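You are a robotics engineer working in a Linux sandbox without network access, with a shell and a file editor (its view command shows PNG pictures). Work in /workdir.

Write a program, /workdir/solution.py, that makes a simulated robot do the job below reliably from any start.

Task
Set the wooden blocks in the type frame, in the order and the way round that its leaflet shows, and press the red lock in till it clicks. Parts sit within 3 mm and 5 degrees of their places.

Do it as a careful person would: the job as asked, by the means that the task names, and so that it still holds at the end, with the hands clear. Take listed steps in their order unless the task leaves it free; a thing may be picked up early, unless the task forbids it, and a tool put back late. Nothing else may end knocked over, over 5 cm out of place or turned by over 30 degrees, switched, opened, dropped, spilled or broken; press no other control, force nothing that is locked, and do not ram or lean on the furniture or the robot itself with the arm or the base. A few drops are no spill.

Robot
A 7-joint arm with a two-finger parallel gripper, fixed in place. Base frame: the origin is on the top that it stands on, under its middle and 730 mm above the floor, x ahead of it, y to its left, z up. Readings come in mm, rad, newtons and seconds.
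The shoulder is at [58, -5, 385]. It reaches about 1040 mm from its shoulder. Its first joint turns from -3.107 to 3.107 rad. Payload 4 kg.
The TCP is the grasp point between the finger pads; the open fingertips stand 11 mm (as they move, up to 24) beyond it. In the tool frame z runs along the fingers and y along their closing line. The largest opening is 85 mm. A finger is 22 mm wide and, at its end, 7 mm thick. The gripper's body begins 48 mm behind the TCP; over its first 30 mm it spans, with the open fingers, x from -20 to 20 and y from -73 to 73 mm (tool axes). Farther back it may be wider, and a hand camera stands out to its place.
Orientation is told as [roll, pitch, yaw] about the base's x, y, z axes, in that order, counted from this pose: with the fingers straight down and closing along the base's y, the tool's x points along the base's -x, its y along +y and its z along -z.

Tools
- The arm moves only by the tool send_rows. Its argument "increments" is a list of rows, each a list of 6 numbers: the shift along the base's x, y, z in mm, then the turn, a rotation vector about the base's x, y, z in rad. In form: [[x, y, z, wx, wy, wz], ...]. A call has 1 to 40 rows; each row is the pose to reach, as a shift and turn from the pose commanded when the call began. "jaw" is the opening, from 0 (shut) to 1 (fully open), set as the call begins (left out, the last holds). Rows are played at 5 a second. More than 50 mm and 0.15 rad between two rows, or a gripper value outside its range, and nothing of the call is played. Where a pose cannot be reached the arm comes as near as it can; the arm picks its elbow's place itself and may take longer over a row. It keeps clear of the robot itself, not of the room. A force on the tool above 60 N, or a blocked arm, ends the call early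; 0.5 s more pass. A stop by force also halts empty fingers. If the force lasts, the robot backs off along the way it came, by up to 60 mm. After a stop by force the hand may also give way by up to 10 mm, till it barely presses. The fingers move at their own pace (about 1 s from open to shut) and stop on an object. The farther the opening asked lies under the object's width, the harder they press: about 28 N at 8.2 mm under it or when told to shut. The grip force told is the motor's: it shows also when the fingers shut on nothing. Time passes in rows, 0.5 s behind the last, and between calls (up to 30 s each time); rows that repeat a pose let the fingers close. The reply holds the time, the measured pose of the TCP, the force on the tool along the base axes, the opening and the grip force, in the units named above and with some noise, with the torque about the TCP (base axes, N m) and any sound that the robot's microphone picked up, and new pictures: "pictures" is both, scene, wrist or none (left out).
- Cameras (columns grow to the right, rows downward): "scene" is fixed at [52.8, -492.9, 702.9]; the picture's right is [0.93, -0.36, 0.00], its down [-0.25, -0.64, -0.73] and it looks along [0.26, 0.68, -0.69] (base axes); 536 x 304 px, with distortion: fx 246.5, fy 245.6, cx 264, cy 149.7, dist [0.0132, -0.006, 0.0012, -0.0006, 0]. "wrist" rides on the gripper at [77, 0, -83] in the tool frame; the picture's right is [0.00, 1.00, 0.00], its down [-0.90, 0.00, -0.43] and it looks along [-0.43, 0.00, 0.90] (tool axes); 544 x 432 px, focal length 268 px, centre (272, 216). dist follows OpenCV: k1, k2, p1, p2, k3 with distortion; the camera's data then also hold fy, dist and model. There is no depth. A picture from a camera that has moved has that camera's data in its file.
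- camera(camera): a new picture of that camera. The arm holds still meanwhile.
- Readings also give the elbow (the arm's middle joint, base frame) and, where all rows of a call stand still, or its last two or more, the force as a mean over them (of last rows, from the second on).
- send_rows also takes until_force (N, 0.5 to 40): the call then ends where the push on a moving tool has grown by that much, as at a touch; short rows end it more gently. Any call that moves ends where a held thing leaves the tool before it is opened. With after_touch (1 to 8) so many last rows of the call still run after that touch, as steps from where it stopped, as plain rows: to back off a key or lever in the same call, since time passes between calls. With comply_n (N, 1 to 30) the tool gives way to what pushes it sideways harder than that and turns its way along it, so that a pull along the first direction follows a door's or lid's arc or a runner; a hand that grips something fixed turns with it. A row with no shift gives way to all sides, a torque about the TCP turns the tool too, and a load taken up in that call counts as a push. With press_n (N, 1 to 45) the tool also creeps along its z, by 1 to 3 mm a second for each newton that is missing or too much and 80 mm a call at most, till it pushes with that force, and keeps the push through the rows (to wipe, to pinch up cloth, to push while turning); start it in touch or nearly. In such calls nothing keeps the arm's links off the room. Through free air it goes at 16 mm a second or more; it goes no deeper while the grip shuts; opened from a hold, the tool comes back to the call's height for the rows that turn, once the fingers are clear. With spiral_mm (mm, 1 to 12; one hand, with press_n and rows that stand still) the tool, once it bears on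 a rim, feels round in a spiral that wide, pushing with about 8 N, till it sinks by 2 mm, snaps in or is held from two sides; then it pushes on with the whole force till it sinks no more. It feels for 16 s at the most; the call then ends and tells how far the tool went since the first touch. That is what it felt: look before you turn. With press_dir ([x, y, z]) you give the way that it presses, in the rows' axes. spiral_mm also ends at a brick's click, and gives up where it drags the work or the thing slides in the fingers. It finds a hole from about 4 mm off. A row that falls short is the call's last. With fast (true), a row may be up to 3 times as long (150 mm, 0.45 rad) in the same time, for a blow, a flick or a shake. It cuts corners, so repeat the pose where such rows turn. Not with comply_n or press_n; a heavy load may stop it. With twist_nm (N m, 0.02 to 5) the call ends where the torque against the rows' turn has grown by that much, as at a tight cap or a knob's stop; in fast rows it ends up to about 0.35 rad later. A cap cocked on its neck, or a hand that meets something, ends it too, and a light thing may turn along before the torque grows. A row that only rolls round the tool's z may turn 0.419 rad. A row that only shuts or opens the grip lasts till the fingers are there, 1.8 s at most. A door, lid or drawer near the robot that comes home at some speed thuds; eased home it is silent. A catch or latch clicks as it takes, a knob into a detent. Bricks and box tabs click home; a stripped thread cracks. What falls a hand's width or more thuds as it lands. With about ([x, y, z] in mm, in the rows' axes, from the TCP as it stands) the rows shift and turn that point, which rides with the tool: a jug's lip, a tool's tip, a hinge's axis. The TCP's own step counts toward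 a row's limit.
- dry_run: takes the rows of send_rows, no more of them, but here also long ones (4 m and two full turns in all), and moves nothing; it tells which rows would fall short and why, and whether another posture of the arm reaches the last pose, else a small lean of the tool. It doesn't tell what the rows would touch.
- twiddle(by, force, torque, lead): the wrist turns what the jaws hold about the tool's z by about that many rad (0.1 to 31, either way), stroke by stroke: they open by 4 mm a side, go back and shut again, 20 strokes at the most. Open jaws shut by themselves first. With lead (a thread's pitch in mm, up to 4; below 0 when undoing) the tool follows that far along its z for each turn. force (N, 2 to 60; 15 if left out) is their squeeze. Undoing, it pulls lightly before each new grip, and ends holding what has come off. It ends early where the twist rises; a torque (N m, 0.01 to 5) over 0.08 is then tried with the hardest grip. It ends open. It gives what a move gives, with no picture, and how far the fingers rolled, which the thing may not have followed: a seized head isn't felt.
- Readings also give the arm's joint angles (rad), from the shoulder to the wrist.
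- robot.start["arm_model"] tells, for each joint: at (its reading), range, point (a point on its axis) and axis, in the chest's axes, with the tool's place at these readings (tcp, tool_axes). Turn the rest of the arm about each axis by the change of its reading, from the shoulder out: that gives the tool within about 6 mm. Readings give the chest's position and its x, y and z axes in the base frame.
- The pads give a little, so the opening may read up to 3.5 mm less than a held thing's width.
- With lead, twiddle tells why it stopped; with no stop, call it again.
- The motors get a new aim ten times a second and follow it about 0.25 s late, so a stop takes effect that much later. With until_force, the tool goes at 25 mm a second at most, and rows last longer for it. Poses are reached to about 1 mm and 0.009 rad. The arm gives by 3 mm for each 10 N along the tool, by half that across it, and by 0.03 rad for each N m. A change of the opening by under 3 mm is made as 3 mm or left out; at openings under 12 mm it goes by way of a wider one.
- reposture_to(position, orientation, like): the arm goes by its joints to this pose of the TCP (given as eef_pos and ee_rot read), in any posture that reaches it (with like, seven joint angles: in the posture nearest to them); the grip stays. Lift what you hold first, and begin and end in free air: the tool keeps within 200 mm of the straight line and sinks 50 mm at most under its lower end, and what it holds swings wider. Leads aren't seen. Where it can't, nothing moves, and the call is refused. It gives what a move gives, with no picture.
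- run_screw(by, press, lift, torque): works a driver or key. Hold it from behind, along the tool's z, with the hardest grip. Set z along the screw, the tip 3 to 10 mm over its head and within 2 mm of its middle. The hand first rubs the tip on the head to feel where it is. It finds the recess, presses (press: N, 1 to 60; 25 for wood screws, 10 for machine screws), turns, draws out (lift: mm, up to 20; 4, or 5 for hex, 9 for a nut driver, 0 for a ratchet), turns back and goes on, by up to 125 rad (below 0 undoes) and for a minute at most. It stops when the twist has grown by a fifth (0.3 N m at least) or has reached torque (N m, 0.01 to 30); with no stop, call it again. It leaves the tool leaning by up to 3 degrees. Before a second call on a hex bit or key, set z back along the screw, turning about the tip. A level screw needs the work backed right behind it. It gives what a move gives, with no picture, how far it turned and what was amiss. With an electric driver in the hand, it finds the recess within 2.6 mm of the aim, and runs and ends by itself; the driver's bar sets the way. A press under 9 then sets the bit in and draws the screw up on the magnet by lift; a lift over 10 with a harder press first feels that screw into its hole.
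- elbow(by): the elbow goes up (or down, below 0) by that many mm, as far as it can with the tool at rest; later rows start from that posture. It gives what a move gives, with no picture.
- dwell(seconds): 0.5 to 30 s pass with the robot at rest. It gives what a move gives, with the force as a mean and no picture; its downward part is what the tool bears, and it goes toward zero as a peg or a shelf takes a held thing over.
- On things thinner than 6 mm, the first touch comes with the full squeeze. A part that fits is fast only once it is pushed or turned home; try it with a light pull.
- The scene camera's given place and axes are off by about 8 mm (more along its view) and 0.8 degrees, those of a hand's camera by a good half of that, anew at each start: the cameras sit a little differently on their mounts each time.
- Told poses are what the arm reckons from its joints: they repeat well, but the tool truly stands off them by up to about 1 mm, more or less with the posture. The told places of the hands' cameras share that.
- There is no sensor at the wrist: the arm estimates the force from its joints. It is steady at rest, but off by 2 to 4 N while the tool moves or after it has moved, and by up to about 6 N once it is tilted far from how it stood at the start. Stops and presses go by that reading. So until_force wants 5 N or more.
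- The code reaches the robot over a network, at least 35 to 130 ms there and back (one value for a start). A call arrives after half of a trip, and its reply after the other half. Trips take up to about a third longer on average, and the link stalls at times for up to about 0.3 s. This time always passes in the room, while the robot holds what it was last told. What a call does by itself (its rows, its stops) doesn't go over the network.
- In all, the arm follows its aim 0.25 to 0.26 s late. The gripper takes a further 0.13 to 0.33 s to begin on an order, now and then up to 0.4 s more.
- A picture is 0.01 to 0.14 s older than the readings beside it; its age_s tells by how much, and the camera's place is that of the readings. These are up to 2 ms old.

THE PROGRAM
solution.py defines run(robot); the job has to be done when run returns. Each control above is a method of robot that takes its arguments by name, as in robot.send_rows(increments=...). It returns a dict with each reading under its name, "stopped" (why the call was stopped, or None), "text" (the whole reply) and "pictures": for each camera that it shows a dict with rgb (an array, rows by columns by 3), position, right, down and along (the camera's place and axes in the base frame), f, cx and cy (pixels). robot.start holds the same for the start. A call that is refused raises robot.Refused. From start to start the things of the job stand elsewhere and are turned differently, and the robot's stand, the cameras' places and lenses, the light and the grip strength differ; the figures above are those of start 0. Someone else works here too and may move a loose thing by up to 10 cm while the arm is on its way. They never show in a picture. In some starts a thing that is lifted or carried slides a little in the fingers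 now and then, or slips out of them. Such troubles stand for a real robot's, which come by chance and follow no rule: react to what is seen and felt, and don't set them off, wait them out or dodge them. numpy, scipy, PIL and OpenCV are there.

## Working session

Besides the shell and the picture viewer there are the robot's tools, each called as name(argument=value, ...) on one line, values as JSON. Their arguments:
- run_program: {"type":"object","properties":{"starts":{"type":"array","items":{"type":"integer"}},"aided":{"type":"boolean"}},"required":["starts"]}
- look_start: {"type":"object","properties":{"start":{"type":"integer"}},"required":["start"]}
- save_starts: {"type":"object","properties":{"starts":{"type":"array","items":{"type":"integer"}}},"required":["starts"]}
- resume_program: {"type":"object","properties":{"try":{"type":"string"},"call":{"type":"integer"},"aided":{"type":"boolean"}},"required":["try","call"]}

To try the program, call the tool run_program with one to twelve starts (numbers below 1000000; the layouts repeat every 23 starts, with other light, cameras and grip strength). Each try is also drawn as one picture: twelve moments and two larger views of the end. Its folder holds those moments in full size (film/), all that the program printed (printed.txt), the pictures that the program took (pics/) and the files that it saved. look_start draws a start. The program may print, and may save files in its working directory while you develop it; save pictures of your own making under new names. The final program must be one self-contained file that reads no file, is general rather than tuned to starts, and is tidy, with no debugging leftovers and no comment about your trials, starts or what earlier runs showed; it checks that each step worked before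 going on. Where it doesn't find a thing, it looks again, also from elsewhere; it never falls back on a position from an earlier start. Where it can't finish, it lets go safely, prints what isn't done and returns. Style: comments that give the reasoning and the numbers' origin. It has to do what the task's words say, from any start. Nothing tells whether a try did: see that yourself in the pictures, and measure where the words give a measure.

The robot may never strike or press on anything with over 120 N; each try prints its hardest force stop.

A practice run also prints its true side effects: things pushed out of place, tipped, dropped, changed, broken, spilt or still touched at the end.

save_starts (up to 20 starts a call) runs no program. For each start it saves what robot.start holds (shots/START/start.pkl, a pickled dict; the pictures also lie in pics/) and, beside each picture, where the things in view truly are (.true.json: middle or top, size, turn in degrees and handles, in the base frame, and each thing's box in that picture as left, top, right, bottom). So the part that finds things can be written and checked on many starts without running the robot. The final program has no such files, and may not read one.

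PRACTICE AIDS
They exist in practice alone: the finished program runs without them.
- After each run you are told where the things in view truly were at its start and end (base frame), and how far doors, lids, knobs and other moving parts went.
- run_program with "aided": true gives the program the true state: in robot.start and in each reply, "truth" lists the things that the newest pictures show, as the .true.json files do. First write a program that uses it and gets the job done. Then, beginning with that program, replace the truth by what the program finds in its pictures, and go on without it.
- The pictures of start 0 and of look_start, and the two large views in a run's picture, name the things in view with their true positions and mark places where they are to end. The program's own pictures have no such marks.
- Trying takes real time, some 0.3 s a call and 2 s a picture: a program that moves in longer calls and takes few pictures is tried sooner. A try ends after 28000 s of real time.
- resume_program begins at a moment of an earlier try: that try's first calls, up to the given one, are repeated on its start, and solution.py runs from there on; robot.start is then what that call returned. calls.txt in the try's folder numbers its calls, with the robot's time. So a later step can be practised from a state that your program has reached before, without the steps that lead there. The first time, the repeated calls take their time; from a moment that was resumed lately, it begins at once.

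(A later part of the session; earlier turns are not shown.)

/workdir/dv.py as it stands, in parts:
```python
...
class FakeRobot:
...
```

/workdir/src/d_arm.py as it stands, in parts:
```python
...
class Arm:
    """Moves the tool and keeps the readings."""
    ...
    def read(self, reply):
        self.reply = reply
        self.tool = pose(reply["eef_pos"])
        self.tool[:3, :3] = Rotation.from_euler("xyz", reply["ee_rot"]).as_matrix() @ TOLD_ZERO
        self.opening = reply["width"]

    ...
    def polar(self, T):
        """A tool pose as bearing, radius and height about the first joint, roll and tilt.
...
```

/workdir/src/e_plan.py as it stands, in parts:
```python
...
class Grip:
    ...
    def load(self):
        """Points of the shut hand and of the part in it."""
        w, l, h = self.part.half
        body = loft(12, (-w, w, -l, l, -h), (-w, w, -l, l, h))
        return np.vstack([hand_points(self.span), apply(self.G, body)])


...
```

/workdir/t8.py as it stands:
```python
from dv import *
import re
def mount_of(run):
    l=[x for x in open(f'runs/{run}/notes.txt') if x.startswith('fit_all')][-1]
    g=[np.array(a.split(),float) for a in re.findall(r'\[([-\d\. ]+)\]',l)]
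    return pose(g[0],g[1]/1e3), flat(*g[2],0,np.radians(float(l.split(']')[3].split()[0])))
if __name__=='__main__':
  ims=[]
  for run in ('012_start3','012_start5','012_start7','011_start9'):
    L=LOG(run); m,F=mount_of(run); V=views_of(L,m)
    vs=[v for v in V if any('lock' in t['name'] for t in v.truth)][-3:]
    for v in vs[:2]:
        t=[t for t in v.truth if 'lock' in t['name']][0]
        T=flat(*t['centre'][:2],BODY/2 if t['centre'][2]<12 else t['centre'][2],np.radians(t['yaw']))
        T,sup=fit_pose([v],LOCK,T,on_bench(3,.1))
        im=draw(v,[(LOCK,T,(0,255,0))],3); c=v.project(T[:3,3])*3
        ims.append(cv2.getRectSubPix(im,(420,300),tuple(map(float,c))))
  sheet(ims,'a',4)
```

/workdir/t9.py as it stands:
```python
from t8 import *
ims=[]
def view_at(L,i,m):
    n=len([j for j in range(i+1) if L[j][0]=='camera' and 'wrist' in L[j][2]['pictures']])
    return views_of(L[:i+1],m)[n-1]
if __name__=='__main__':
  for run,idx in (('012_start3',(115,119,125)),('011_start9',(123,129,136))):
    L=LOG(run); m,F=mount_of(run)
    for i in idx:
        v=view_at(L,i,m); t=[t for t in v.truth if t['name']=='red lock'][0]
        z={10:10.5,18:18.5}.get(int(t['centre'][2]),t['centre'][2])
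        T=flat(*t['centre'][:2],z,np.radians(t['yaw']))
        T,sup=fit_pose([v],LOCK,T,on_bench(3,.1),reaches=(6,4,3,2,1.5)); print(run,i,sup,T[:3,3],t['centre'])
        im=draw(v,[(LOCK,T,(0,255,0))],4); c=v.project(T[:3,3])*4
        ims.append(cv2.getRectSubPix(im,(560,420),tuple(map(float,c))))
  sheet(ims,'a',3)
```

View /workdir/runs/012_start5/film.png

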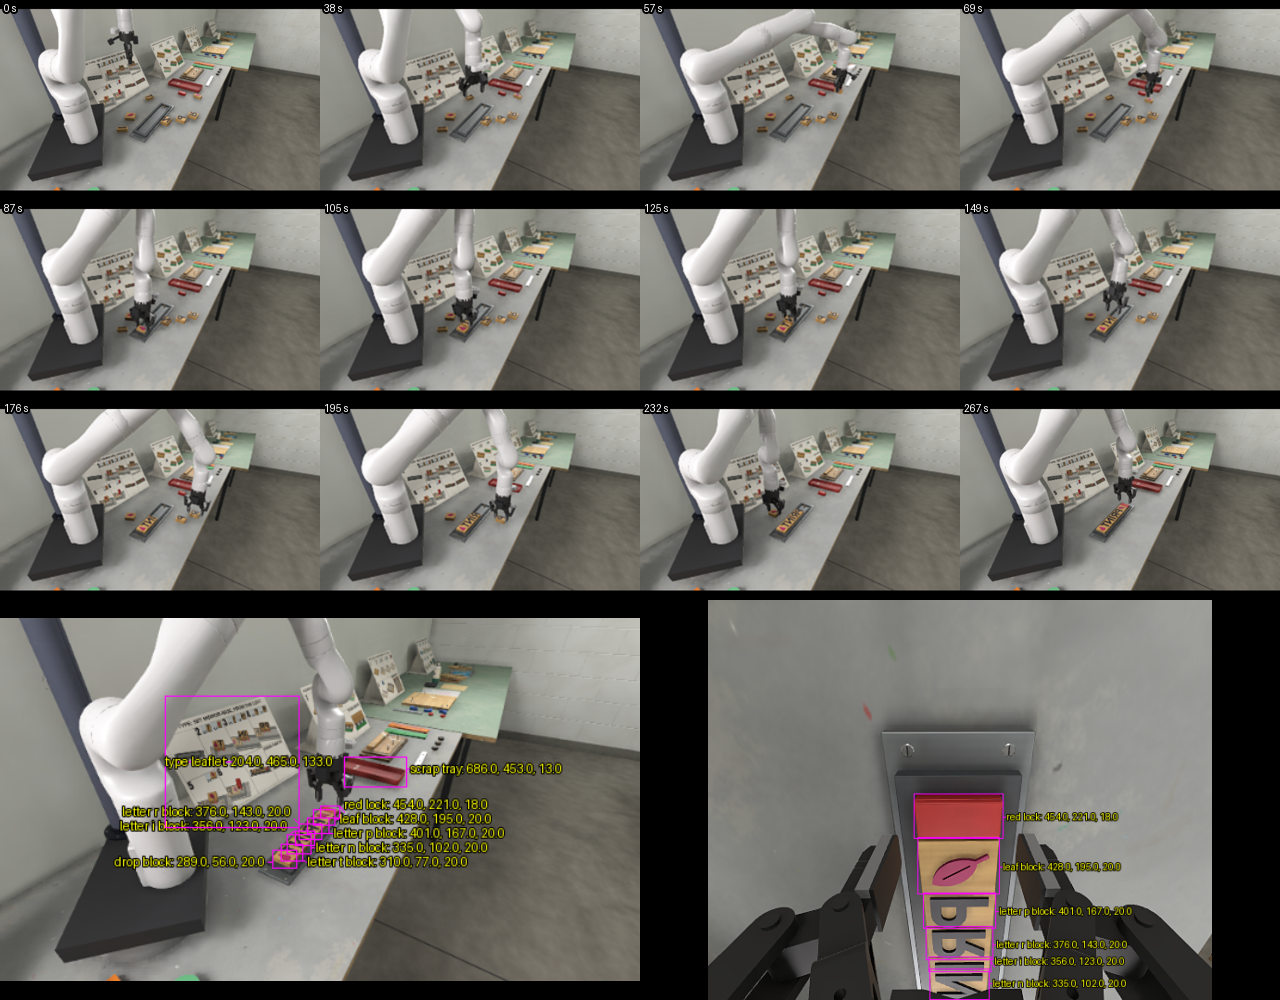

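```bash
cd /workdir; export OMP_NUM_THREADS=1 OPENBLAS_NUM_THREADS=1; cat > t10.py <<'E'
from t9 import *
import os
rows=[]
for run in sorted(os.listdir('runs')):
    if not os.path.exists(f'runs/{run}/log.pkl'): continue
    try: L=LOG(run)
    except Exception as e: continue
    if not isinstance(L,list) or L[0][0]!='start': continue
    arm=Arm(FakeRobot(L[0][2]))
    for i,(n,k,r) in enumerate(L):
        if 'eef_pos' in r and n!='camera':
            arm.read(r); p=arm.polar(arm.tool)
            st=r.get('stopped')
            if st and 'force on the tool changed' not in st or (r['elbow'][2]>765 and p[0]>0.15):
                print(run,i,'b %.2f r %.0f z %.0f roll %.2f'%tuple(p[:4]),'elbow',r['elbow'],np.round(r['joint angles'][:4],2),(st or '')[:60])
E
python3 t10.py; python3 - <<'E'
import pickle
L=pickle.load(open('/workdir/runs/012_start5/log.pkl','rb'))
print(L[0][2]['arm_model'])
E
```

```text
{'at': [0.87022, 0.37734, -0.15184, 1.84237, 0.06964, 0.9266, 2.09003], 'range': [[-3.05433, 3.05433], [-2.19911, 2.19911], [-3.05433, 3.05433], [0.03491, 2.53073], [-3.05433, 3.05433], [-2.04204, 2.04204], [-3.05433, 3.05433]], 'point': [[60.0, 0.0, -128.3], [64.1, -3.5, 0.0], [119.0, 51.7, 195.6], [163.5, 114.3, 391.6], [240.6, 262.6, 266.8], [282.3, 336.3, 203.2], [282.2, 336.5, 35.8]], 'axis': [[0.0, 0.0, 1.0], [-0.7645, 0.6447, 0.0], [-0.2375, -0.2817, -0.9297], [-0.8463, 0.5297, 0.0557], [-0.3956, -0.6952, 0.6002], [-0.8691, 0.4947, 0.0001], [-0.0001, -0.0005, 1.0]], 'slides': [False, False, False, False, False, False, False], 'tcp': [282.2, 336.6, -106.3], 'tool_axes': [[-1.0, -0.0019, -0.0001], [-0.0019, 1.0, 0.0005], [0.0001, 0.0005, -1.0]]}Traceback (most recent call last):
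  File "/workdir/t10.py", line 8, in <module>
    if not isinstance(L,list) or L[0][0]!='start': continue
                                 ~~~~^^^
KeyError: 0
```

```bash
cd /workdir; export OMP_NUM_THREADS=1 OPENBLAS_NUM_THREADS=1; cat > t10.py <<'E'
from t9 import *
import os
for run in sorted(os.listdir('runs')):
    if not os.path.exists(f'runs/{run}/log.pkl'): continue
    try:
        L=LOG(run); arm=Arm(FakeRobot(L[0][2]))
    except Exception as e: print(run,'skip'); continue
    for i,(n,k,r) in enumerate(L):
        if 'eef_pos' in r and n!='camera':
            arm.read(r); p=arm.polar(arm.tool)
            st=r.get('stopped')
            if st and 'force on the tool changed' not in st or (r['elbow'][2]>775 and p[0]>0.15):
                print(run,i,'b %.2f r %.0f z %.0f roll %.2f'%tuple(p[:4]),'elbow',r['elbow'],np.round(r['joint angles'][:4],2),(st or '')[:60],'F',r['force'])
E
python3 t10.py
```

```text
004_start1 skip
005_start1 skip
006_start1 skip
007_start0 1 b 0.30 r 330 z 370 roll -1.80 elbow [116.0, 13.2, 802.1] [ 0.33  0.14 -0.12  1.84]  F [1.0, -2.2, -0.6]
007_start0 3 b 0.30 r 330 z 370 roll 0.00 elbow [59.0, -5.8, 805.8] [ 0.18 -0.   -0.12  2.  ]  F [-0.9, -1.7, 1.0]
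007_start0 5 b 0.30 r 330 z 370 roll 1.80 elbow [116.9, -2.0, 802.0] [ 0.06  0.14 -0.13  1.84]  F [0.3, 0.6, 2.7]
007_start1 1 b 0.28 r 330 z 370 roll 1.80 elbow [115.8, 3.0, 802.2] [0.15 0.13 0.01 1.85]  F [1.1, -0.5, 1.8]
007_start1 3 b 0.28 r 330 z 370 roll -0.00 elbow [57.8, -5.9, 806.1] [ 0.26 -0.01 -0.01  2.  ]  F [-0.6, -1.3, -1.3]
007_start1 5 b 0.28 r 330 z 370 roll -1.80 elbow [112.9, 15.0, 801.9] [ 0.38  0.13 -0.02  1.85]  F [0.2, -1.3, 0.9]
007_start10 0 b 1.11 r 404 z 314 roll 2.03 elbow [134.1, 112.9, 783.0] [ 1.03  0.33 -0.1   1.78]  F [0.0, 0.0, 0.0]
007_start11 3 b 0.31 r 349 z 370 roll 0.00 elbow [73.0, 15.0, 805.1] [1.28 0.03 1.03 1.98]  F [0.2, -0.5, -0.5]
007_start11 5 b 0.31 r 349 z 370 roll 1.80 elbow [123.2, 72.0, 794.9] [0.93 0.22 0.91 1.82]  F [-0.1, 0.8, -0.5]
007_start3 1 b 1.58 r 457 z 329 roll 1.56 elbow [74.1, 170.9, 769.1] [ 1.52  0.42 -0.09  1.58] stopped in row 1: the arm was blocked (arm near the robot's  F [0.6, -0.3, -0.9]
007_start3 3 b 0.88 r 406 z 370 roll 0.00 elbow [89.9, 69.1, 799.0] [1.24 0.17 0.44 1.82]  F [-0.6, 1.9, -0.5]
007_start3 5 b 0.88 r 407 z 370 roll -1.27 elbow [76.0, 115.0, 789.0] [1.49 0.27 0.65 1.72] stopped in row 12: the arm was blocked (arm near the robot's F [0.2, 0.6, 1.5]
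007_start4 1 b 0.19 r 330 z 370 roll 1.80 elbow [118.9, -25.9, 800.9] [-0.32  0.16 -0.43  1.84]  F [0.4, 0.3, -1.1]
007_start4 3 b 0.19 r 330 z 371 roll 0.00 elbow [58.0, -6.1, 806.1] [-0.19  0.   -0.37  1.99]  F [0.1, 0.9, -0.3]
007_start4 5 b 0.19 r 330 z 369 roll -1.80 elbow [121.9, -3.9, 801.0] [ 0.03  0.15 -0.33  1.84]  F [0.5, 0.4, 0.3]
007_start5 0 b 0.99 r 403 z 278 roll 2.16 elbow [164.1, 114.1, 776.0] [ 0.87  0.38 -0.15  1.84]  F [0.0, 0.0, 0.0]
007_start5 1 b 0.35 r 331 z 370 roll 1.80 elbow [113.0, 12.8, 802.0] [0.34 0.13 0.14 1.86]  F [1.3, 1.6, 0.3]
007_start5 3 b 0.36 r 330 z 370 roll -0.00 elbow [58.9, -5.9, 805.9] [ 0.44 -0.01  0.09  2.01]  F [2.3, -0.2, 0.9]
007_start5 5 b 0.36 r 330 z 370 roll -1.80 elbow [108.0, 28.0, 802.0] [0.62 0.13 0.16 1.85]  F [0.4, -0.8, 1.7]
007_start6 1 b 1.00 r 362 z 370 roll 1.79 elbow [128.9, 55.1, 795.8] [ 0.74  0.21 -0.17  1.76]  F [0.8, -0.3, 0.4]
007_start6 3 b 1.00 r 362 z 370 roll -0.00 elbow [82.2, 20.0, 804.9] [ 0.92  0.07 -0.08  1.92]  F [0.7, -1.4, 0.0]
007_start6 5 b 1.00 r 362 z 370 roll -1.80 elbow [96.0, 77.1, 797.0] [1.2  0.2  0.09 1.76]  F [0.9, -0.2, 1.4]
007_start7 1 b 0.32 r 360 z 370 roll -1.80 elbow [140.9, 27.0, 797.1] [ 0.39  0.2  -0.06  1.76]  F [-1.4, 0.2, 3.3]
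007_start7 3 b 0.32 r 360 z 370 roll 0.00 elbow [89.0, -1.1, 805.0] [ 0.15  0.07 -0.18  1.92]  F [-1.3, -0.1, 2.0]
007_start7 5 b 0.32 r 360 z 369 roll 1.80 elbow [148.9, -15.1, 796.3] [-0.1   0.22 -0.37  1.76]  F [-2.1, 1.0, 1.3]
007_start8 1 b 0.86 r 421 z 370 roll 1.80 elbow [204.3, 56.0, 775.9] [ 0.41  0.38 -0.49  1.56]  F [-0.8, 1.2, -0.7]
007_start8 3 b 0.86 r 422 z 371 roll 0.00 elbow [129.0, 51.8, 797.1] [ 0.71  0.21 -0.18  1.76]  F [-2.3, 0.4, -0.4]
007_start8 5 b 0.86 r 422 z 370 roll -1.80 elbow [131.1, 121.1, 782.1] [1.08 0.34 0.16 1.58]  F [-1.4, 0.2, -1.3]
007_start9 1 b 0.89 r 416 z 370 roll 1.80 elbow [169.9, 79.1, 782.9] [ 0.66  0.33 -0.16  1.6 ]  F [0.1, -0.8, -0.2]
007_start9 3 b 0.89 r 416 z 370 roll 0.00 elbow [107.8, 62.0, 797.9] [0.98 0.19 0.12 1.78]  F [0.7, -0.7, 1.4]
007_start9 5 b 0.89 r 416 z 369 roll -1.80 elbow [103.0, 131.8, 781.8] [1.3  0.33 0.42 1.61]  F [0.2, 0.5, -0.1]
012_start0 6 b 0.28 r 371 z 290 roll 1.70 elbow [195.9, -27.0, 781.9] [-0.15  0.34 -0.56  1.91]  F [0.4, -0.3, 0.7]
012_start0 60 b -0.34 r 208 z 72 roll -1.19 elbow [241.0, -263.1, 659.0] [-0.95  0.86 -0.2   2.38] stopped in row 8: the held thing left the tool; the commande F [-1.2, -1.5, 3.8]
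012_start0 73 b 0.21 r 222 z 290 roll 1.00 elbow [46.1, -8.0, 804.9] [ 0.21 -0.04  0.    2.32]  F [1.0, -0.4, 1.7]
012_start10 0 b 1.11 r 404 z 314 roll 2.03 elbow [134.1, 112.9, 783.0] [ 1.03  0.33 -0.1   1.78]  F [0.0, 0.0, 0.0]
012_start5 0 b 0.99 r 403 z 278 roll 2.16 elbow [164.1, 114.1, 776.0] [ 0.87  0.38 -0.15  1.84]  F [0.0, 0.0, 0.0]
012_start7 2 b 0.19 r 292 z 291 roll -1.70 elbow [111.1, 1.0, 803.0] [ 0.13  0.12 -0.07  2.15]  F [-1.1, -1.3, 3.1]
```

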